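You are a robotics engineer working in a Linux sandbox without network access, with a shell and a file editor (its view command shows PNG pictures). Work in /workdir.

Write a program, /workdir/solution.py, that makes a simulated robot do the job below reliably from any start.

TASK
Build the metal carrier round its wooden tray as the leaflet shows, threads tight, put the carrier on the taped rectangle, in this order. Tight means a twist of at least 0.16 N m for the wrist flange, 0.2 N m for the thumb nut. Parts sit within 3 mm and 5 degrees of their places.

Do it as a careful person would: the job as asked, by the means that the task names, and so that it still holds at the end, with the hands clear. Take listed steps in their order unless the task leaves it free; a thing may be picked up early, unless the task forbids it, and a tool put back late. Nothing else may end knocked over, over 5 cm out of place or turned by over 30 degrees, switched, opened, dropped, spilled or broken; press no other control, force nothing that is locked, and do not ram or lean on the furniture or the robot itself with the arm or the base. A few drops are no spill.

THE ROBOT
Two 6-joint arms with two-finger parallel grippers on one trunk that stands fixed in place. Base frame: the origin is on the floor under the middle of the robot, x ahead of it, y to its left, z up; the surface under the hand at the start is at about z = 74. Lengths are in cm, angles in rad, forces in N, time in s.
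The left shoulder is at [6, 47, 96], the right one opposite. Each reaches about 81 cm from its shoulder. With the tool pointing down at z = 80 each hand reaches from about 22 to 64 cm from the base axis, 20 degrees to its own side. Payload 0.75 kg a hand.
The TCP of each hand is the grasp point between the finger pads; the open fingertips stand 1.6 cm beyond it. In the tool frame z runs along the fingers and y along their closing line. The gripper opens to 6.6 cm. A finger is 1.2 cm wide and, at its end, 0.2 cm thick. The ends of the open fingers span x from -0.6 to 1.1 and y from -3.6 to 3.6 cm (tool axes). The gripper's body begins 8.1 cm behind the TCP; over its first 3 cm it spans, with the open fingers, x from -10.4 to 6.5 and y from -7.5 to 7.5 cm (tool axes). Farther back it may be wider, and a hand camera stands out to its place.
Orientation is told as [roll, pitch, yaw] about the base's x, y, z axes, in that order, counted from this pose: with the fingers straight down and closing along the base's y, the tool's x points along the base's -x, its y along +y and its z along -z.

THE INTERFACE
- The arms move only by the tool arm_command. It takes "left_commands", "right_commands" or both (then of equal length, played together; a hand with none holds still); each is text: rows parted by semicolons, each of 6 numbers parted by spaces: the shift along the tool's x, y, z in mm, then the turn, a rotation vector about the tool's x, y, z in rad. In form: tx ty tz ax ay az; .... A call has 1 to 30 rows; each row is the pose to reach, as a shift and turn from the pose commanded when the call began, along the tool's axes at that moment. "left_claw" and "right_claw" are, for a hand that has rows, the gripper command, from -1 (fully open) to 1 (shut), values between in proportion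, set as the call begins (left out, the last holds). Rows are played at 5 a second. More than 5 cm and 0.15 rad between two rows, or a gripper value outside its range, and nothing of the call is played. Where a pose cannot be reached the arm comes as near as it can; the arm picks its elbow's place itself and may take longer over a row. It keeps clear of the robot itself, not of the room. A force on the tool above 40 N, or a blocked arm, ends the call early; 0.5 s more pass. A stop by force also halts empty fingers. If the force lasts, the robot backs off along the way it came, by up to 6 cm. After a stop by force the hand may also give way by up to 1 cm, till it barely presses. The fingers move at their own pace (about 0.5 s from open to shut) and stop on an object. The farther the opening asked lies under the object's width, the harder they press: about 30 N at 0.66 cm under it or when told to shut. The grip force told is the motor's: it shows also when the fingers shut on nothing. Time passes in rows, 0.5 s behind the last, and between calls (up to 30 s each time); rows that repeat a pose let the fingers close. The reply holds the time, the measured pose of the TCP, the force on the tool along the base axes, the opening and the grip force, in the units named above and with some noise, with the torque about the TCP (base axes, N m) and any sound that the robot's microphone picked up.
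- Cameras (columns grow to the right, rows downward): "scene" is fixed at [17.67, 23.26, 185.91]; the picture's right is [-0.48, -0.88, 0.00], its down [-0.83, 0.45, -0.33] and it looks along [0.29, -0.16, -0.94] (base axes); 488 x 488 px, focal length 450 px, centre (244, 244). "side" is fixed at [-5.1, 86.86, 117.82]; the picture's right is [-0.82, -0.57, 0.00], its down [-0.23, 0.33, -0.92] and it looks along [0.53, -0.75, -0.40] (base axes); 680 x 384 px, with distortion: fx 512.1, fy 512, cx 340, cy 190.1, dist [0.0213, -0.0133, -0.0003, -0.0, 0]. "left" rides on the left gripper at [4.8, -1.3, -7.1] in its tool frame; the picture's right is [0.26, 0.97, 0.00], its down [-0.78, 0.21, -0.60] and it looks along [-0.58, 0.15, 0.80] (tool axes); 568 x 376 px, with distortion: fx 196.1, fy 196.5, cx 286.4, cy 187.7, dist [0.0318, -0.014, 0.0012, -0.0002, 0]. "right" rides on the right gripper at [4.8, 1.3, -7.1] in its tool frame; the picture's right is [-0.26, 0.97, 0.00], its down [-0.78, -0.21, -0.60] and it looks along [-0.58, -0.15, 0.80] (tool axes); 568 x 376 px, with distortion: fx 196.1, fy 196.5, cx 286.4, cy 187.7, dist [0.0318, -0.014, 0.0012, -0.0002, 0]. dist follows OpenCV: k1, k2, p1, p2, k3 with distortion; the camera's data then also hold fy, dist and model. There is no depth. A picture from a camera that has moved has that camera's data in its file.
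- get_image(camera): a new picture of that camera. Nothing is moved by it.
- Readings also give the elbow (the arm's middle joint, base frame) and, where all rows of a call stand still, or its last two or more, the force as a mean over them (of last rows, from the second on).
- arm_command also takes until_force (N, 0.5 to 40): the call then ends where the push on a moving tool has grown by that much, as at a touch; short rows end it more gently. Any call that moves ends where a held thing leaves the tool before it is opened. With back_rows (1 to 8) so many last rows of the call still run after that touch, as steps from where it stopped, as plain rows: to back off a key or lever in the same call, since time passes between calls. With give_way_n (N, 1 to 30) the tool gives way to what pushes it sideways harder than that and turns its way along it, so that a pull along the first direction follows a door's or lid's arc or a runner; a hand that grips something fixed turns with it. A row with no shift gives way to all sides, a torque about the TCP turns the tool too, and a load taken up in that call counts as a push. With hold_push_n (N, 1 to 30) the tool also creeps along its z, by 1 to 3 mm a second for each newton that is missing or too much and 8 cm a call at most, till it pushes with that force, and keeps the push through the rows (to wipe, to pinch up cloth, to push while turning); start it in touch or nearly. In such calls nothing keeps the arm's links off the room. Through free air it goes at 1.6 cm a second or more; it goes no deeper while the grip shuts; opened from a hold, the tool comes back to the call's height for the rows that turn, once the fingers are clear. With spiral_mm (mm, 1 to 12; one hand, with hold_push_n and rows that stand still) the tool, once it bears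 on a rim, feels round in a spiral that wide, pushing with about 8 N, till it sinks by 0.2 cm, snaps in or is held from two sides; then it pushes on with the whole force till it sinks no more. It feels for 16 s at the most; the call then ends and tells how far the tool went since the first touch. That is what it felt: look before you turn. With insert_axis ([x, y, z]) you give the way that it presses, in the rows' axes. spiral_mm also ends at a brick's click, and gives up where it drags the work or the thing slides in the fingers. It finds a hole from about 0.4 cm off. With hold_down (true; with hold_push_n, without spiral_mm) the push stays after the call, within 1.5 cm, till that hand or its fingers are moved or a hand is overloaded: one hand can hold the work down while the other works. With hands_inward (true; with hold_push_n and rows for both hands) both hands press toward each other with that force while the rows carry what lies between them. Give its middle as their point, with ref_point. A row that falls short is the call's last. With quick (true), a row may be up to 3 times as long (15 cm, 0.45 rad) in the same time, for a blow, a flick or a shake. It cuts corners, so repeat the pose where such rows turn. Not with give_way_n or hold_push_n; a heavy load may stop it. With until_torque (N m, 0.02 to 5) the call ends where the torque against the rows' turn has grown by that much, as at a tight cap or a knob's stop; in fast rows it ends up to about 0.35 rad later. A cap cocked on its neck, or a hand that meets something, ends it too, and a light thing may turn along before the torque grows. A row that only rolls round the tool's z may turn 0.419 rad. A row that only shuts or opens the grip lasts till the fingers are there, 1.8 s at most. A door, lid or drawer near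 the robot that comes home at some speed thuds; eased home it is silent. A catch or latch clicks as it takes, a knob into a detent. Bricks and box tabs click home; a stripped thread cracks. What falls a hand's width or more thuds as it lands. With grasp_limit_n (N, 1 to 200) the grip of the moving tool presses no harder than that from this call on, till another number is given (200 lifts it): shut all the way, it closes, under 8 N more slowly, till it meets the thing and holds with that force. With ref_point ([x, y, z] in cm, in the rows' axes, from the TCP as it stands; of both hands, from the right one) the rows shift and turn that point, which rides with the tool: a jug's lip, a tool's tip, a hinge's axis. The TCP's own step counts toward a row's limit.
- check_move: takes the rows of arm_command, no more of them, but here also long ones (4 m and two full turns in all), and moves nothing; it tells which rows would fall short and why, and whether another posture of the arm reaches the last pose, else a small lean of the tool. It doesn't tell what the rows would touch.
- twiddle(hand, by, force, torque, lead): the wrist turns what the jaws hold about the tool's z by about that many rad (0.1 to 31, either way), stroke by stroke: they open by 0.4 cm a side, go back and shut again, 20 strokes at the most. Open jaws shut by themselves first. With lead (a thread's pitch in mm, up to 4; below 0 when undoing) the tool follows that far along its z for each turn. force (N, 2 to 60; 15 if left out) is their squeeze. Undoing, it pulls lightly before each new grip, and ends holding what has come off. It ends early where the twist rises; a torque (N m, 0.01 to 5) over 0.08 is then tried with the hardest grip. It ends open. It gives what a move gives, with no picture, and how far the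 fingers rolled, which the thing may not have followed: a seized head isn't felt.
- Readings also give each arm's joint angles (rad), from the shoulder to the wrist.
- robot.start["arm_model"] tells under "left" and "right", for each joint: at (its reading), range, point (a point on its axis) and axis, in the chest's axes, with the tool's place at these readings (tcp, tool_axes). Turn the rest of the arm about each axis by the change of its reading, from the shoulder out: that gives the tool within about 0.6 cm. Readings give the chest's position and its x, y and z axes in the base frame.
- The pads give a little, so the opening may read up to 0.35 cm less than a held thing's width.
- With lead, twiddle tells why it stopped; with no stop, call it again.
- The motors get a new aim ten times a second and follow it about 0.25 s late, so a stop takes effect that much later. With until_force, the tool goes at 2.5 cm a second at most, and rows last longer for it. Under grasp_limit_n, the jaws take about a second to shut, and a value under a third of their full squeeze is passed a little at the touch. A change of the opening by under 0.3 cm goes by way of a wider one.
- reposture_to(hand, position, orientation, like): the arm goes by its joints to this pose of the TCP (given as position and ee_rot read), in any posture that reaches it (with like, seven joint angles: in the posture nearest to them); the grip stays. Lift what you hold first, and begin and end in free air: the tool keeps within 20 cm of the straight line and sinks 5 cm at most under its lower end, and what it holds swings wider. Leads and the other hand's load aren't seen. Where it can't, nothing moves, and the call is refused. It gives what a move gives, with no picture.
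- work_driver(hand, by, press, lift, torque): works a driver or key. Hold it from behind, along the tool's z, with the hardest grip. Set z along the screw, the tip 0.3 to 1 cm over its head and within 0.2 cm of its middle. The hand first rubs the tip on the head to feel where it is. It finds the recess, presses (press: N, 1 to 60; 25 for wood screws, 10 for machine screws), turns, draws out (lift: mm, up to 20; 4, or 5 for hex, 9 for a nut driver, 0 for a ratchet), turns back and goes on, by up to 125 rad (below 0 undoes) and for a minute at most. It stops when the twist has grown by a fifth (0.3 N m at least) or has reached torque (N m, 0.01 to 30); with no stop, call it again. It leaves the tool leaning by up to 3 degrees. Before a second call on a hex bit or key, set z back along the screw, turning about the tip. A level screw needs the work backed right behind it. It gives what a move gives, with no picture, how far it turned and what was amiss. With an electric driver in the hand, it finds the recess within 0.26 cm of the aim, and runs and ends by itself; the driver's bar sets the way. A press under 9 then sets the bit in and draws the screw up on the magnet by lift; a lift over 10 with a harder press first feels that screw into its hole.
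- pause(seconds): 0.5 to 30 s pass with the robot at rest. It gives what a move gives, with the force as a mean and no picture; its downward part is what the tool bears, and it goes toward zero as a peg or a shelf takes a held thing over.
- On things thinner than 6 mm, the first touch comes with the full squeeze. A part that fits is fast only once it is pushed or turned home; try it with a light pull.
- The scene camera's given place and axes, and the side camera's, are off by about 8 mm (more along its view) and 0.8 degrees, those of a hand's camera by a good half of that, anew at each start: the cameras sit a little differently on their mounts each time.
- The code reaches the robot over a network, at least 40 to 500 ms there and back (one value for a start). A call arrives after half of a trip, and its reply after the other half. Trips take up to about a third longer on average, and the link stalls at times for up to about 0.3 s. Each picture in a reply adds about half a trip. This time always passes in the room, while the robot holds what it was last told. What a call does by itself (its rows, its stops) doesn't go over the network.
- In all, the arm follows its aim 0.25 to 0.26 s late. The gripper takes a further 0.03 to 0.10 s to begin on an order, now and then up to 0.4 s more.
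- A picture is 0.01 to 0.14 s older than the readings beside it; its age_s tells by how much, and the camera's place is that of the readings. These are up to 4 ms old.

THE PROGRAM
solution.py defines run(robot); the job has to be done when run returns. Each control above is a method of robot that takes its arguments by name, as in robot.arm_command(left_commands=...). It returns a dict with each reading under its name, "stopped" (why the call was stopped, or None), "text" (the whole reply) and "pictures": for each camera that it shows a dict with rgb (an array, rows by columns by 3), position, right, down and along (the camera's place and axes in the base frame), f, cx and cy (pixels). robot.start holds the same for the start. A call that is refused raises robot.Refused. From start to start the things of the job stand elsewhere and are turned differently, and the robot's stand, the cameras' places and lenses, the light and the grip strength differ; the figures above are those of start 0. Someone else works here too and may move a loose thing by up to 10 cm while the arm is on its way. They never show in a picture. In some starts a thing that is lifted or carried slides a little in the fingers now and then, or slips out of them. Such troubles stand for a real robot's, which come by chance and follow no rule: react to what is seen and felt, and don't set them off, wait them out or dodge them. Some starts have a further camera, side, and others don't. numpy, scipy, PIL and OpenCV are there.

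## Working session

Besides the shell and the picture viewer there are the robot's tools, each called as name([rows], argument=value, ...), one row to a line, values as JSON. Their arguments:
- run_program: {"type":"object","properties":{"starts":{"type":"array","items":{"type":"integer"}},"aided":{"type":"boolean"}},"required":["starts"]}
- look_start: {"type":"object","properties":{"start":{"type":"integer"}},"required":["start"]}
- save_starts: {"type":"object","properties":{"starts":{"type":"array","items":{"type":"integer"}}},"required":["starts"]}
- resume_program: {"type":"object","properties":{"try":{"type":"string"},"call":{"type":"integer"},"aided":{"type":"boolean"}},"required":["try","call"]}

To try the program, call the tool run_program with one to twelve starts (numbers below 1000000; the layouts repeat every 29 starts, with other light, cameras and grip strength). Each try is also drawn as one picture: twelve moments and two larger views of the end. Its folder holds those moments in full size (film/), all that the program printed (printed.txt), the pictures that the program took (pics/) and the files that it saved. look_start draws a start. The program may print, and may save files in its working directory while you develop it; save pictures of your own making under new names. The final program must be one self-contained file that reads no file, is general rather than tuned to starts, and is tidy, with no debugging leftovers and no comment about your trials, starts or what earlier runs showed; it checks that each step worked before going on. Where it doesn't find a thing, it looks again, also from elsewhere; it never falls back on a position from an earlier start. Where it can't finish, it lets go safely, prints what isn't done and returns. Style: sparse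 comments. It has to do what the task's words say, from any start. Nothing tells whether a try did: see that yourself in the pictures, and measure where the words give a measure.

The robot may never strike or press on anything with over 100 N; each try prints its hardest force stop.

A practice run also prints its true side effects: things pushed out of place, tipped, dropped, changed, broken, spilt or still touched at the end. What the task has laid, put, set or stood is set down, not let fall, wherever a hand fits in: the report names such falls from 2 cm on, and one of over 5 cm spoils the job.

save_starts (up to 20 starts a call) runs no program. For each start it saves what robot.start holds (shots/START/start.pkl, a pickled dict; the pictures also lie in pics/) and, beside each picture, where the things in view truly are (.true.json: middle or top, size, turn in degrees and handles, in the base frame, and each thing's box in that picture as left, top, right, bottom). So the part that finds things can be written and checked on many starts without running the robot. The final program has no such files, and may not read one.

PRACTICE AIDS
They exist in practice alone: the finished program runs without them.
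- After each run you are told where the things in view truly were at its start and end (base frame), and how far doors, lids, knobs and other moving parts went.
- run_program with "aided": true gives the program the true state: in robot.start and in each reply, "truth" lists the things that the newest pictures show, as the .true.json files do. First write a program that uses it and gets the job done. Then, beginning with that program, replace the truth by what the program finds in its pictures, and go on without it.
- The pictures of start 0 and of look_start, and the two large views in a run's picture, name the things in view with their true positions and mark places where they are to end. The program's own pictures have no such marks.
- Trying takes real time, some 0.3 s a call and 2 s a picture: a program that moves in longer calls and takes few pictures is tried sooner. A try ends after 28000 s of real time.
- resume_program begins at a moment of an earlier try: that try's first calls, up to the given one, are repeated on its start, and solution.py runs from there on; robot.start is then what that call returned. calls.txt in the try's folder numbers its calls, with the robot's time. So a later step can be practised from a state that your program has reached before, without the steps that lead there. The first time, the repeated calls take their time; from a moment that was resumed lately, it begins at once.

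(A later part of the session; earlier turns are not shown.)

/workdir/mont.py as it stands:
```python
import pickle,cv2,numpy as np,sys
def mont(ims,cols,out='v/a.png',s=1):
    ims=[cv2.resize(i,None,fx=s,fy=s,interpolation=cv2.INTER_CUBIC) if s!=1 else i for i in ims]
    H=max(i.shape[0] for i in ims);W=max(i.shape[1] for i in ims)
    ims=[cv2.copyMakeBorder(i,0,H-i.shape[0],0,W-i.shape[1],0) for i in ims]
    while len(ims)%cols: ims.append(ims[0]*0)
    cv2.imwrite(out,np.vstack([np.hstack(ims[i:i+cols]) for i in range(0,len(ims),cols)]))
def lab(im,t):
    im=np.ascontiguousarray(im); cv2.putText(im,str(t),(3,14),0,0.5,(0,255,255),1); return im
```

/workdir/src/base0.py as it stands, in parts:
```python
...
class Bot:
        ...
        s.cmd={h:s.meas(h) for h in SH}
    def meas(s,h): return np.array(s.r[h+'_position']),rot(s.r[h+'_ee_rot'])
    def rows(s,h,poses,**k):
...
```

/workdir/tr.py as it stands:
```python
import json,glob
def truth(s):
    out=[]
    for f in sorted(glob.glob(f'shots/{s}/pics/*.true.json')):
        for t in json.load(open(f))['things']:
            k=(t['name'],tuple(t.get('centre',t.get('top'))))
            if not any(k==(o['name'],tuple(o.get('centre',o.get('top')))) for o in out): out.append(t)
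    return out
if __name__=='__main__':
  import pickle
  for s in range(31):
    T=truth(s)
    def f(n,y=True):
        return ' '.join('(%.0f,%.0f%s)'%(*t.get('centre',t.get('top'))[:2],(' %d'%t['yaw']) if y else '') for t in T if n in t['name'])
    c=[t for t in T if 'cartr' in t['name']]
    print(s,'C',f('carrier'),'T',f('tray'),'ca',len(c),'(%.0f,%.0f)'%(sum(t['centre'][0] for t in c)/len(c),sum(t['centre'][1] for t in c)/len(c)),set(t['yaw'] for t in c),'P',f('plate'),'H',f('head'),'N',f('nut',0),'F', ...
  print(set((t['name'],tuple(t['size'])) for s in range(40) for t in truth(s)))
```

View /workdir/v/a.png

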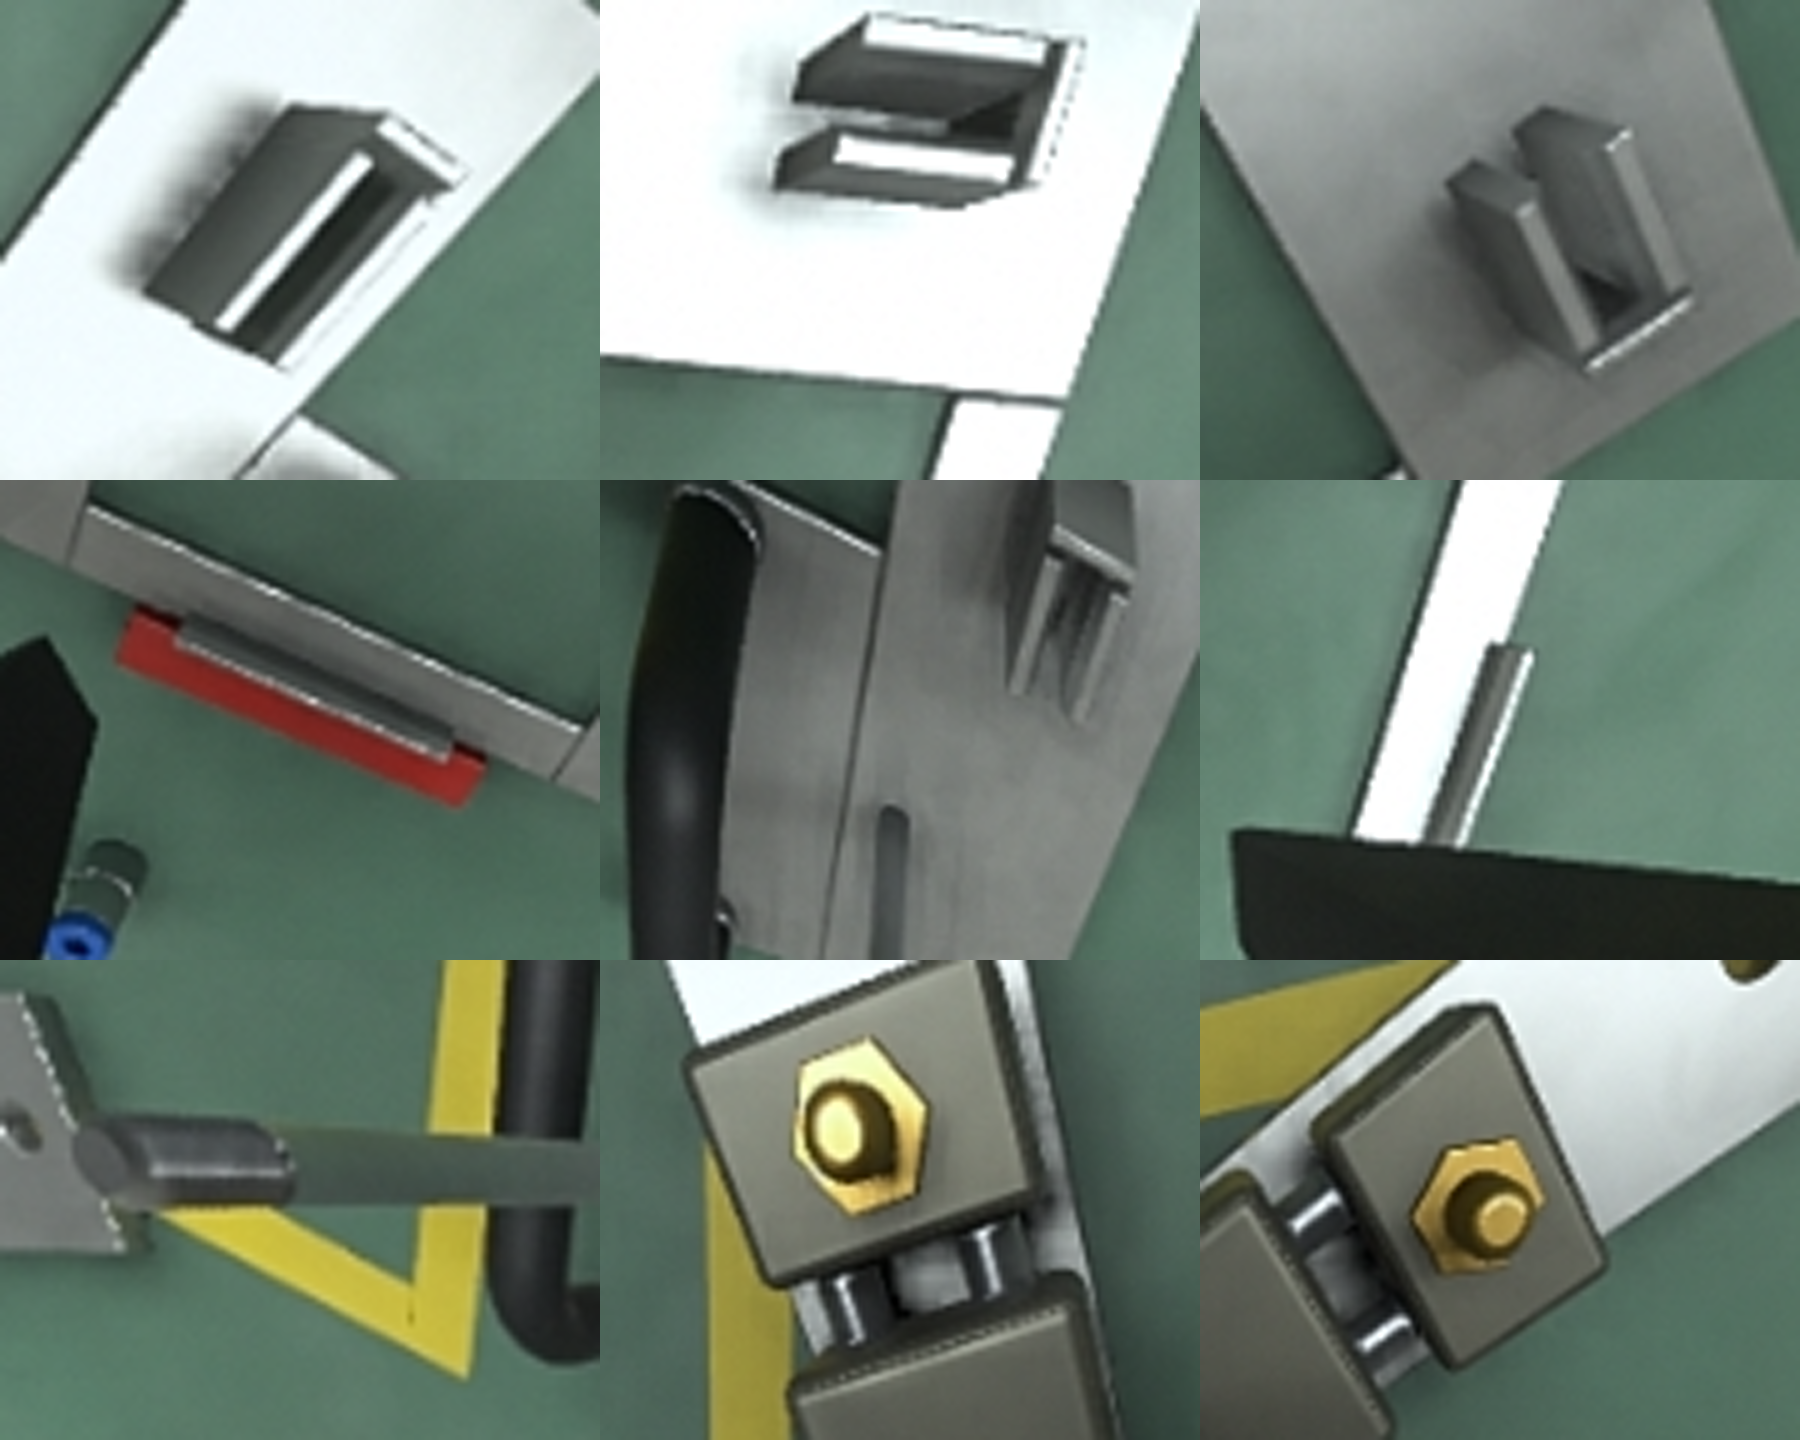

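```bash
cd /workdir
cat > src/a_geom.py <<'E'
"""Builds the cartridge carrier as its leaflet shows and puts it on the taped rectangle."""
import itertools

import cv2
import numpy as np
from scipy.spatial import ConvexHull

TABLE = 74.0
EX, EY, EZ = np.eye(3)
I3 = np.eye(3)
DOWN = np.diag([-1.0, 1.0, -1.0])
HANDS = ("left", "right")
norm = np.linalg.norm


def vec(*a):
    return np.array(a, float)


def unit(v):
    return v / (norm(v, axis=-1, keepdims=True) + 1e-12)


def exp(w):
    return cv2.Rodrigues(np.asarray(w, float).reshape(3, 1))[0]


def log(R):
    w = 0.5 * vec(R[2, 1] - R[1, 2], R[0, 2] - R[2, 0], R[1, 0] - R[0, 1])
    s, c = norm(w), 0.5 * (np.trace(R) - 1)
    if s < 1e-6:
        return w if c > 0 else cv2.Rodrigues(np.ascontiguousarray(R))[0].ravel()
    return w * np.arctan2(s, c) / s


def skew(v):
    return np.array([[0, -v[2], v[1]], [v[2], 0, -v[0]], [-v[1], v[0], 0]])


def Rx(a):
    return exp(a * EX)


def Ry(a):
    return exp(a * EY)


def Rz(a):
    return exp(a * EZ)


def wrap(a, period=2 * np.pi):
    return (a + period / 2) % period - period / 2


def between(a, b):
    """The smallest turn that takes direction a to b."""
    n = np.cross(a, b)
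    return exp(unit(n) * np.arctan2(norm(n), a @ b))


class Pose:
    def __init__(self, p=(0, 0, 0), R=I3):
        self.p, self.R = np.array(p, float), np.array(R, float)

    def __matmul__(self, o):
        return Pose(self.p + self.R @ o.p, self.R @ o.R)

    def __call__(self, pts):
        return np.asarray(pts, float) @ self.R.T + self.p

    @property
    def inv(self):
        return Pose(-self.R.T @ self.p, self.R.T)

    @property
    def yaw(self):
        return np.arctan2(self.R[1, 0], self.R[0, 0])

    def shifted(self, d):
        return Pose(self.p + d, self.R)

    def nudged(self, x):
        """Shifted by x[:3] and turned about its own origin by x[3:], in the outer axes."""
        return Pose(self.p + x[:3], exp(x[3:]) @ self.R)

    def minus(self, o):
        return np.r_[self.p - o.p, log(self.R @ o.R.T)]

    def towards(self, o, t):
        return self.nudged(t * o.minus(self))


def flat(x, y, yaw=0.0, z=TABLE):
    return Pose((x, y, z), Rz(yaw))


SHOULDER = {"left": vec(6, 47, 96), "right": vec(6, -47, 96)}
SIGN = {"left": -1, "right": 1}
UPPER, CRANK, FORE, WRIST = 30.59, 0.196, 30.0, 19.98


def chain(hand, q):
    """Tool pose, and each joint's axis and place, for six joint angles."""
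    s, o = SIGN[hand], SHOULDER[hand]
    R1 = Rz(s * q[0])
    R2 = R1 @ Ry(q[1] + CRANK)
    elbow = o + UPPER * R2[:, 2]
    R3 = R2 @ Ry(q[2] - CRANK)
    wrist = elbow + FORE * R3[:, 2]
    R4 = R3 @ Rz(s * q[3])
    R5 = R4 @ Ry(q[4])
    R6 = R5 @ Rz(s * q[5])
    axes = np.array([s * EZ, R1[:, 1], R1[:, 1], s * R3[:, 2], R4[:, 1], s * R5[:, 2]])
    return Pose(wrist + WRIST * R6[:, 2], R6), axes, np.array([o, o, elbow, wrist, wrist, wrist])


def stretch(hand, T):
    return norm(T.p - WRIST * T.R[:, 2] - SHOULDER[hand])


def joints(hand, T):
    s = SIGN[hand]
    w = T.p - WRIST * T.R[:, 2] - SHOULDER[hand]
    bend = np.arccos(np.clip((w @ w - UPPER ** 2 - FORE ** 2) / (2 * UPPER * FORE), -1, 1))
    az = np.arctan2(w[1], w[0])
    up = np.arctan2(np.hypot(w[0], w[1]), w[2]) - np.arctan2(FORE * np.sin(bend), UPPER + FORE * np.cos(bend))
    M = (Rz(az) @ Ry(up + bend)).T @ T.R
    return vec(s * az, up - CRANK, bend + CRANK, s * np.arctan2(M[1, 2], M[0, 2]),
               np.arccos(np.clip(M[2, 2], -1, 1)), s * np.arctan2(M[2, 1], -M[2, 0]))


E
cat > src/b_shape.py <<'E'
class Shape:
    """A rigid thing as convex solids, with the edges that a camera can see of it."""
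    FACES = 12

    def __init__(self):
        self.lines, self.cones, self.solids, self.corners = [], [], [], []
        self.cache = {}

    def line(self, a, b, w=1.0, n1=(0, 0, 0), n2=(0, 0, 0)):
        self.lines.append(np.r_[a, b, n1, n2, w].astype(float))
        return self

    def loop(self, pts, w=1.0, normal=(0, 0, 0)):
        for a, b in zip(pts, np.roll(pts, -1, 0)):
            self.line(a, b, w, normal, normal)
        return self

    def ring(self, c, r, w=1.0, axis=EZ, one_sided=True, n=20):
        return self.loop(self.circle(c, r / np.cos(np.pi / n) ** 0.5, axis, n), w, axis * one_sided)

    @staticmethod
    def circle(c, r, axis, n):
        u = unit(np.cross(axis, EY if abs(axis[1]) < 0.9 else EX))
        t = np.arange(n)[:, None] * 2 * np.pi / n
        return np.asarray(c, float) + r * (np.cos(t) * u + np.sin(t) * np.cross(axis, u))

    def solid(self, pts, w=0.0):
        pts = np.asarray(pts, float)
        eq = ConvexHull(pts).equations
        eq = eq[np.unique(eq.round(4) + 0.0, axis=0, return_index=True)[1]]
        self.solids.append(np.vstack([eq, np.tile([0, 0, 0, -1.0], (self.FACES - len(eq), 1))]))
        self.corners.append(pts)
        on = np.abs(pts @ eq[:, :3].T + eq[:, 3]) < 1e-3
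        for i, j in itertools.combinations(range(len(pts)), 2) if w else ():
            both = np.flatnonzero(on[i] & on[j])
            if len(both) == 2:
                self.line(pts[i], pts[j], w, eq[both[0], :3], eq[both[1], :3])
        return self

    def box(self, x, y, z, w=1.0):
        return self.solid(list(itertools.product(x, y, z)), w)

    def cone(self, a, b, ra, rb=None, w=1.0, ends=(1, 1)):
        a, b, rb = vec(*a), vec(*b), ra if rb is None else rb
        axis = unit(b - a)
        self.solid(np.vstack([self.circle(a, ra * 0.98, axis, 10), self.circle(b, rb * 0.98, axis, 10)]))
        if w:
            self.cones.append((a, b, ra, rb, w))
        for c, r, e in ((a, ra, ends[0]), (b, rb, ends[1])):
            if e:
                self.ring(c, r, e, axis, False)
        return self

    def edges(self, eye, step):
        """Points, directions and weights of the edges that face the eye."""
        if step not in self.cache:
            out = [np.zeros((0, 13))]
            for L in self.lines:
                d = L[3:6] - L[:3]
                n = max(1, int(round(norm(d) / step)))
                t = (np.arange(n)[:, None] + 0.5) / n
                rest = np.r_[unit(d), L[6:12], L[12] * min(1.0, norm(d) / n / step)]
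                out.append(np.hstack([L[:3] + t * d, np.tile(rest, (n, 1))]))
            self.cache[step] = np.vstack(out)
        E = self.cache[step]
        view = unit(eye - E[:, :3])
        f1, f2 = np.sum(view * E[:, 6:9], 1), np.sum(view * E[:, 9:12], 1)
        keep = np.maximum(f1, f2) >= 0
        w = E[:, 12] * np.where(np.minimum(f1, f2) > 0, np.where(np.abs(f1 - f2) > 1e-9, 0.6, 1), 1)
        out = [np.c_[E[keep, :6], w[keep]]]
        for a, b, ra, rb, w in self.cones:
            axis, length = unit(b - a), norm(b - a)
            along = (eye - a) @ axis
            off = eye - a - along * axis
            c = (ra + (rb - ra) * along / length) / (norm(off) + 1e-9)
            if abs(c) < 0.95:
                n = max(1, int(round(length / step)))
                t = (np.arange(n)[:, None] + 0.5) / n
                for s in (-1, 1):
                    r = c * unit(off) + s * np.sqrt(1 - c * c) * np.cross(axis, unit(off))
                    d = b + rb * r - a - ra * r
                    out.append(np.hstack([a + ra * r + t * d, np.tile(np.r_[unit(d), w], (n, 1))]))
        return np.vstack(out)

    def hides(self, eye, pts, margin=0.0):
        """Which points lie behind or inside this shape, seen from the eye."""
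        if not self.solids or not len(pts):
            return np.zeros(len(pts), bool)
        if "planes" not in self.cache:
            self.cache["planes"] = np.array(self.solids)
        S = self.cache["planes"]
        at_eye = S[:, :, :3] @ eye + S[:, :, 3] - margin
        rate = (S[:, :, :3].reshape(-1, 3) @ (pts - eye).T).reshape(len(S), self.FACES, -1)
        rate = np.where(np.abs(rate) < 1e-9, 1e-9, rate)
        t = -at_eye[:, :, None] / rate
        enter = np.where(rate < 0, t, 0).max(1)
        leave = np.where(rate > 0, t, 1).min(1)
        return (np.minimum(leave, 1) > enter).any(0)


E
cat > src/d_vision.py <<'E'
class View:
    """A picture with its lens; its pose has x to the right, y down and z along the view."""

    def __init__(self, pic):
        self.rgb = np.asarray(pic["rgb"])
        u, _, vt = np.linalg.svd(np.c_[pic["right"], pic["down"], pic["along"]])
        self.told = Pose(pic["position"], u @ vt)
        self.f = vec(pic["f"], pic.get("fy", pic["f"]))
        self.c = vec(pic["cx"], pic["cy"]) - 0.5
        self.dist = np.array(pic.get("dist", np.zeros(5)), float)
        self.size = vec(*self.rgb.shape[1::-1])
        x = cv2.GaussianBlur(self.rgb.astype(np.float32), (0, 0), 0.7)
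        r, g, b = cv2.split(x)
        total = r + g + b + 40
        self.feat = cv2.merge([np.sqrt(total / 3) / 5, 4 * (2 * g - r - b) / total, 2.5 * (r - b) / total])
        self.maps = {}

    def project(self, P):
        x, y = (P[..., i] / np.maximum(P[..., 2], 0.5) for i in (0, 1))
        k1, k2, p1, p2, _ = self.dist
        r2 = np.minimum(x * x + y * y, 3.5)
        k = 1 + k1 * r2 + k2 * r2 * r2
        return np.stack([x * k + 2 * p1 * x * y + p2 * (r2 + 2 * x * x),
                         y * k + p1 * (r2 + 2 * y * y) + 2 * p2 * x * y], -1) * self.f + self.c

    def ray(self, uv):
        uv = np.asarray(uv, float)
        d = np.concatenate([(uv - self.c) / self.f, np.ones(uv.shape[:-1] + (1,))], -1)
        for _ in range(6):
            d[..., :2] += (uv - self.project(d)) / self.f
        return d

    def inside(self, uv, border=3):
        return np.all((uv > border) & (uv < self.size - 1 - border), -1)

    def sample(self, image, uv):
        shape = uv.shape[:-1]
        m = uv.reshape(shape[0], -1, 2).astype(np.float32)
        out = cv2.remap(image, m[..., 0], m[..., 1], cv2.INTER_LINEAR, borderMode=cv2.BORDER_REPLICATE)
        return out.reshape(shape + image.shape[2:])

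    def oriented(self, spread):
        """For 12 directions, how much of an edge with that normal lies near each pixel."""
        if "raw" not in self.maps:
            gx, gy = (cv2.Sobel(self.feat, cv2.CV_32F, i, 1 - i, ksize=3) / 8 for i in (1, 0))
            xx, xy, yy = (gx * gx).sum(2), (gx * gy).sum(2), (gy * gy).sum(2)
            size, angle = np.sqrt(xx + yy), 0.5 * np.arctan2(2 * xy, xx - yy)
            power = size ** 2 / (size ** 2 + 0.05 ** 2)
            self.maps["raw"] = [power * np.cos(angle - k * np.pi / 12) ** 16 for k in range(12)]
        if spread not in self.maps:
            k = cv2.getStructuringElement(cv2.MORPH_ELLIPSE, (2 * int(spread / 2) + 1,) * 2)
            self.maps[spread] = np.array([cv2.GaussianBlur(cv2.dilate(m.astype(np.float32), k), (0, 0), 0.5 * spread)
                                          for m in self.maps["raw"]])
        return self.maps[spread]


def visible(view, shape, rel, others=(), px=4.0):
    """Edge points of a shape at pose rel in the camera's frame that nothing hides: place, direction, weight."""
    eye = rel.inv.p
    step = 0.1 * 1.5 ** round(np.log(max(px * norm(rel.p) / view.f[0], 0.1) / 0.1) / np.log(1.5))
    E = shape.edges(eye, round(step, 3))
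    P = rel(E[:, :3])
    E = E[(P[:, 2] > 2) & view.inside(view.project(P))]
    E = E[~shape.hides(eye, E[:, :3], -0.02)]
    for other, at, margin in others:
        T = at.inv @ rel
        E = E[~other.hides(at.inv.p, T(E[:, :3]), margin)]
    return E


def normals(view, E, rel):
    P = rel(E[:, :3])
    uv = view.project(P)
    t = (view.project(P + 0.01 * E[:, 3:6] @ rel.R.T) - uv) / 0.01
    w = E[:, 6] * np.minimum(norm(t, axis=1) * P[:, 2] / view.f[0], 1)
    t = unit(t)
    return P, uv, np.c_[-t[:, 1], t[:, 0]], w


def profiles(view, uv, n, reach):
    """Edge peaks along each normal: their offsets in px and their strengths."""
    s = np.arange(-reach - 1, reach + 1.01, 0.5)
    t = np.c_[n[:, 1], -n[:, 0]]
    grid = uv[:, None, None] + s[None, :, None, None] * n[:, None, None] + vec(-1.5, 0, 1.5)[:, None] * t[:, None, None]
    F = view.sample(view.feat, grid).mean(2)
    g = norm(F[:, 2:] - F[:, :-2], axis=2)
    a, b, c = g[:, :-2], g[:, 1:-1], g[:, 2:]
    peak = (b >= a) & (b > c)
    off = s[2:-2] + 0.25 * np.where(peak, (a - c) / np.minimum(a - 2 * b + c, -1e-9), 0)
    return off, peak * b ** 2 / (b ** 2 + 0.05 ** 2) * (0.5 + np.minimum(b, 0.4) / 0.8)


def pixel_jacobian(view, P, n):
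    """Change of each point's offset along its normal with a shift of the point in the camera's frame."""
    uv = view.project(P)
    return np.stack([np.sum((view.project(P + 0.01 * e) - uv) * n, 1) / 0.01 for e in I3], 1)


def matches(view, E, rel, sigma):
    """Soft matches to edges: residuals (px), weights, Jacobian by rel.nudged, and the share matched."""
    P, uv, n, w = normals(view, E, rel)
    off, power = profiles(view, uv, n, int(2.5 * sigma + 1))
    p = power * np.exp(-0.5 * (off / sigma) ** 2)
    total = p.sum(1)
    r = (p * off).sum(1) / (total + 1e-9)
    g = pixel_jacobian(view, P, n)
    share = w @ np.minimum(p.max(1) / 0.5, 1) / (w.sum() + 1e-9)
    return r, w * total / (total + 0.12), np.c_[g, np.cross(P - rel.p, g)], share


E
cat > dev.py <<'E'
import pickle,json,sys,glob
exec(''.join(open(f).read() for f in sorted(glob.glob('/workdir/src/[a-e]_*.py'))))
from mont import mont,lab
np.set_printoptions(precision=3,suppress=True,linewidth=200)
def draw(view,items,s=3,crop=None,others=(),col=(0,0,255)):
    im=cv2.resize(view.rgb[:,:,::-1],None,fx=s,fy=s,interpolation=cv2.INTER_CUBIC); allv=[]
    for sh,rel in items:
        E=visible(view,sh,rel,[(a,b,-0.02) for a,b in items if b is not rel]+list(others),px=2.5)
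        uv=(view.project(rel(E[:,:3]))+.5)*s-.5; allv.append(uv)
        for u in uv: cv2.circle(im,(int(u[0]*8),int(u[1]*8)),6,col,-1,cv2.LINE_AA,3)
    if crop=='auto':
        uv=np.vstack(allv); a=np.maximum(uv.min(0)-10*s,0).astype(int); b=(uv.max(0)+10*s).astype(int); im=im[a[1]:b[1],a[0]:b[0]]
    elif crop: im=im[crop[1]*s:crop[3]*s,crop[0]*s:crop[2]*s]
    return im
def rectify(view,rel,xr,yr,z,ppc=40,axes=(0,1,2),grid=True):
    xs=np.arange(xr[0],xr[1],1/ppc); ys=np.arange(yr[1],yr[0],-1/ppc)
    P=np.zeros((len(ys),len(xs),3)); P[...,axes[0]]=xs; P[...,axes[1]]=ys[:,None]; P[...,axes[2]]=z
    uv=view.project(rel(P)).astype(np.float32)
    im=cv2.remap(np.ascontiguousarray(view.rgb[:,:,::-1]),uv[...,0],uv[...,1],cv2.INTER_CUBIC)
    if grid:
      for x in range(int(np.ceil(xr[0])),int(xr[1])+1):
        u=int(round((x-xr[0])*ppc)); cv2.putText(im,str(x),(u-6,12),0,.4,(0,255,255),1)
        for y in range(int(np.ceil(yr[0])),int(yr[1])+1):
            v=int(round((yr[1]-y)*ppc)); cv2.drawMarker(im,(u,v),(255,0,255),0,5)
      for y in range(int(np.ceil(yr[0])),int(yr[1])+1): cv2.putText(im,str(y),(0,int((yr[1]-y)*ppc)+4),0,.4,(0,255,255),1)
    return im
def tpose(t):
    T=flat(*t.get('centre',t.get('top'))[:2],np.radians(t['yaw']))
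    return T@Pose((0,.7,0)) if t['name']=='carrier' else T
def pnp(view,rel,pts,uv):
    from scipy.optimize import least_squares
    r=least_squares(lambda x:np.r_[(view.project(rel.nudged(x)(pts))-uv).ravel(),x*1e-3],np.zeros(6)); print('pnp',r.fun[:-6])
    return rel.nudged(r.x)
E
python3 - <<'E'
from dev import *
from tr import truth
D=pickle.load(open('runs/004_start6/data.pkl','rb'));P=D['pics']
T=truth(6); C=tpose([t for t in T if t['name']=='carrier'][0])
ims=[]
for i in (16,17,18,20):
    v=View(P[i]); ims.append(rectify(v,v.told.inv@C,(-16,16),(-13,13),0.3,28))
mont(ims,2)
E
```

```text
(no output)
```

View /workdir/v/a.png

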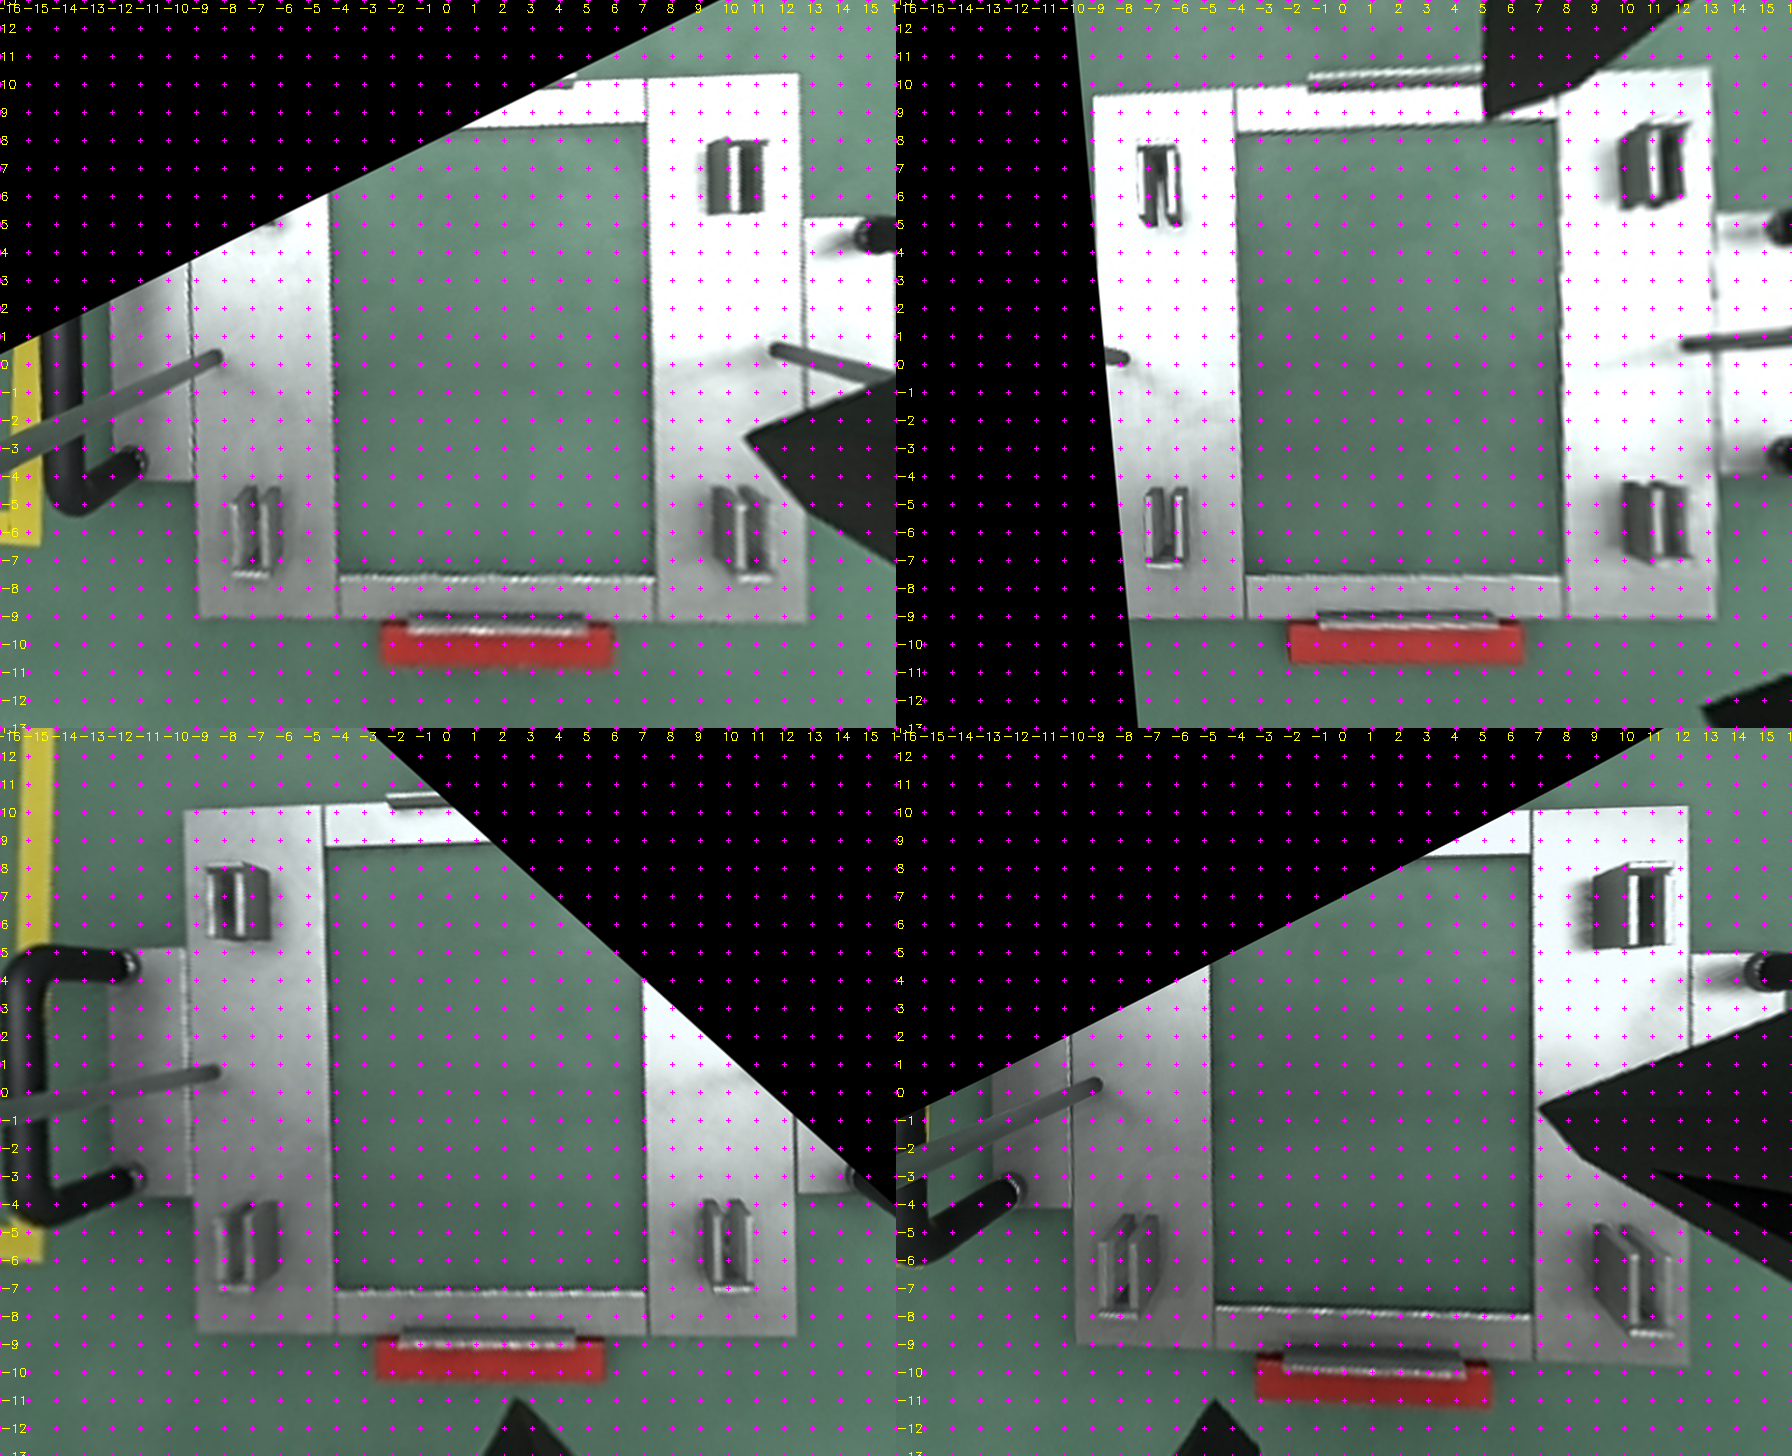

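```bash
cd /workdir; cat > ba.py <<'E'
from dev import *
def fmask(P,cam):
    m=np.median([p['rgb'].max(2) for p in P if p['cam']==cam],0)<55
    m=cv2.morphologyEx(m.astype(np.uint8),cv2.MORPH_OPEN,np.ones((3,3)))
    return cv2.dilate(m,np.ones((9,9),np.uint8))>0
def vis(v,sh,rel,px=4,others=()):
    E=visible(v,sh,rel,others,px); uv=v.project(rel(E[:,:3])).round().astype(int)
    return E[~v.mask[uv[:,1],uv[:,0]]] if hasattr(v,'mask') else E
def coarse(v,sh,rel,R=26,spread=4):
    best=(-1,rel)
    M=v.oriented(spread)
    for roll in np.radians([-4,-2,0,2,4]):
      for sc in(0.94,0.97,1,1.03,1.06):
        r2=Pose(rel.p*sc,exp(unit(rel.p)*roll)@rel.R)
        E=vis(v,sh,r2,6); P,uv,n,w=normals(v,E,r2)
        k=np.round(np.arctan2(n[:,1],n[:,0])*12/np.pi).astype(int)%12
        g=np.arange(-R,R+1,2); d=np.stack(np.meshgrid(g,g),-1).reshape(-1,2)
        q=np.clip(np.round(uv[None]+d[:,None]).astype(int),0,(v.size-1).astype(int))
        S=M[k[None],q[...,1],q[...,0]]@w/w.sum(); i=S.argmax()
        if S[i]>best[0]:
            c=uv.mean(0); best=(S[i],Pose(R=between(unit(v.ray(c)),unit(v.ray(c+d[i]))))@r2)
    return best[1]
def refine(v,sh,rel,sig=(5,4,3,2,1.5,1,1,1),prior=(1.5,.1)):
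    r0=rel; W=np.diag([1/prior[0]**2]*3+[1/prior[1]**2]*3)
    for s in sig:
        E=vis(v,sh,rel); r,w,J,share=matches(v,E,rel,s); w=w/s**2*.3
        rel=rel.nudged(np.linalg.solve(J.T@(J*w[:,None])+W,J.T@(w*r)-W@rel.minus(r0)))
    return rel,share
def skel(sh,eye,ref=None):
    pass
def bundle(views,rels,make,D,free,sig=(2,1.5,1,1,1),sd=0.3,px=2.5,prior=None):
    D0=dict(D); D=dict(D); rels=list(rels); n=len(free); r0=list(rels)
    for s in sig:
        sh=make(D); shs=[make({**D,k:D[k]+1e-3}) for k in free]
        H=np.zeros((n+6*len(views),)*2); b=np.zeros(len(H)); rms=[]
        for i,(v,rel) in enumerate(zip(views,rels)):
            E=vis(v,sh,rel,px); r,w,J,share=matches(v,E,rel,s); w=w/s**2*.5
            eye=rel.inv.p; from scipy.spatial import cKDTree
            step=round(0.1*1.5**round(np.log(max(px*norm(rel.p)/v.f[0],0.1)/0.1)/np.log(1.5)),3)
            A=np.zeros((len(E),len(H))); A[:,n+6*i:n+6*i+6]=J
            for j,s2 in enumerate(shs):
                E2=s2.edges(eye,step); dd,ix=cKDTree(np.c_[E2[:,:3],E2[:,3:6]*.02]).query(np.c_[E[:,:3],E[:,3:6]*.02])
                d=(E2[ix,:3]-E[:,:3])/1e-3; d[dd>0.005]=0
                A[:,j]=np.sum(J[:,:3]*(d@rel.R.T),1)
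            H+=A.T@(A*w[:,None]); b+=A.T@(w*r); rms.append((np.sqrt(w@r**2/w.sum()),share))
            pr=np.array([1.]*3+[100.]*3) if prior is None else np.array([1/prior[0]**2]*3+[1/prior[1]**2]*3)
            sl=slice(n+6*i,n+6*i+6); H[sl,sl]+=np.diag(pr); b[sl]-=pr*rel.minus(r0[i])
        for j,k in enumerate(free): H[j,j]+=1/sd**2; b[j]+=(D0[k]-D[k])/sd**2
        x=np.linalg.solve(H,b)
        for j,k in enumerate(free): D[k]+=x[j]
        rels=[r.nudged(x[n+6*i:n+6*i+6]) for i,r in enumerate(rels)]
    C=np.sqrt(np.diag(np.linalg.inv(H)))
    print(' '.join('%s=%.3f(%.0f)'%(k,D[k],C[j]*1000) for j,k in enumerate(free))); print(np.array(rms).T)
    return D,rels
def load(run,idx):
    P=pickle.load(open(f'runs/{run}/data.pkl','rb'))['pics']; M={}
    V=[]
    for i in idx:
        v=View(P[i]); c=P[i]['cam']
        if c not in M: M[c]=fmask(P,c)
        v.mask=M[c]; v.pic=P[i]; V.append(v)
    return V
E
cat > pm.py <<'E'
from ba import *
from types import SimpleNamespace as NS
CD=dict(ox=10.7,oy=9.35,wx=5.55,wy=7.85,t=.3,tabx=4,taby=10.8,tabz=.6,stx=3,sty=9.05,sty2=9.35,stz=1.1,py=4.4,px=13.6,hx=12.9,hy=3.9,hz=5.4,hr=.6,
 rod=9.6,rr=.27,rz=17.8,thz=15.6,thr=.3,sx=8.15,so=.55,si=.25,so2=.7,si2=.4,sy0=4.5,sy1=6.95,sy2=7.1,sz=2.3)
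def carrier(D):
    d=NS(**D); S=Shape()
    for s in(-1,1):
        S.box((s*d.wx,s*d.ox),(-d.oy,d.oy),(0,d.t)); S.box((-d.wx,d.wx),(s*d.wy,s*d.oy),(0,d.t))
        S.box((s*d.ox,s*d.px),(-d.py,d.py),(0,d.t)); S.box((-d.stx,d.stx),(s*d.sty,s*d.sty2),(d.t,d.stz))
        S.cone((s*d.rod,0,d.t),(s*d.rod,0,d.thz),d.rr,ends=(.5,0)); S.cone((s*d.rod,0,d.thz),(s*d.rod,0,d.rz-.2),d.thr,ends=(.5,0))
        S.cone((s*d.rod,0,d.rz-.2),(s*d.rod,0,d.rz),d.thr,.2,ends=(0,1))
        S.cone((s*d.hx,-d.hy+.8,d.hz),(s*d.hx,d.hy-.8,d.hz),d.hr,ends=(0,0))
        for u in(-1,1):
            S.cone((s*d.hx,u*d.hy,.8),(s*d.hx,u*d.hy,d.hz-.8),d.hr,ends=(0,0))
            for k in(-1,1):
                S.solid([(s*d.sx+k*x,u*y,z) for x,z in((d.si,d.t),(d.so,d.t),(d.si2,d.sz),(d.so2,d.sz)) for y in(d.sy0,d.sy1)],1)
    S.box((-d.tabx,d.tabx),(-d.taby,-d.oy),(0,d.tabz))
    return S
E
python3 - <<'E'
from pm import *
from tr import truth
import time
T=truth(6); C=tpose([t for t in T if t['name']=='carrier'][0])
V=load('004_start6',range(16,24)); sh=carrier(CD); t=time.time()
rels=[refine(v,sh,coarse(v,sh,v.told.inv@C))[0] for v in V]; print(time.time()-t)
D,rels=bundle(V,rels,carrier,CD,[k for k in CD if k not in('taby','px')]); print(time.time()-t)
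for v,r in zip(V,rels): print((C@r.inv).minus(v.told)*[1,1,1,57.3,57.3,57.3])
sh=carrier(D); pickle.dump((D,rels),open('v/car.pkl','wb'))
mont([draw(V[i],[(sh,rels[i])],3,(130,0,460,230)) for i in(0,3,4,6)],2)
E
```

```text
6.484424114227295
ox=10.583(13) oy=9.369(13) wx=5.541(8) wy=7.848(11) t=0.023(14) tabx=3.995(20) tabz=0.385(32) stx=3.012(21) sty=9.108(15) sty2=9.347(18) stz=1.103(28) py=4.452(14) hx=12.893(21) hy=3.797(12) hz=5.090(27) hr=0.564(6) rod=9.714(20) rr=0.287(5) rz=17.481(58) thz=15.279(53) thr=0.271(12) sx=8.099(12) so=0.637(12) si=0.220(13) so2=0.584(8) si2=0.379(8) sy0=4.609(11) sy1=6.996(16) sy2=7.100(300) sz=2.106(22)
[[0.314 0.288 0.275 0.421 0.376 0.29  0.395 0.345]
 [0.957 0.968 0.936 0.867 0.932 0.971 0.915 0.95 ]]
19.809539556503296
[ 0.033  0.606 -0.769 -3.93  -0.942 -1.224]
[-0.236  0.119 -0.503 -3.897 -1.298 -1.176]
[ 0.653  0.291 -1.093 -3.237 -0.84  -1.129]
[ 0.309  0.585 -0.76  -2.575  0.615  1.003]
[ 0.094  0.454 -0.784 -3.651 -0.826 -0.451]
[-0.214  0.08  -0.532 -3.885 -1.245 -0.532]
[ 0.585  0.268 -1.079 -3.205 -0.697 -0.356]
[ 0.189  0.598 -0.757 -3.977 -0.305 -0.72 ]
```

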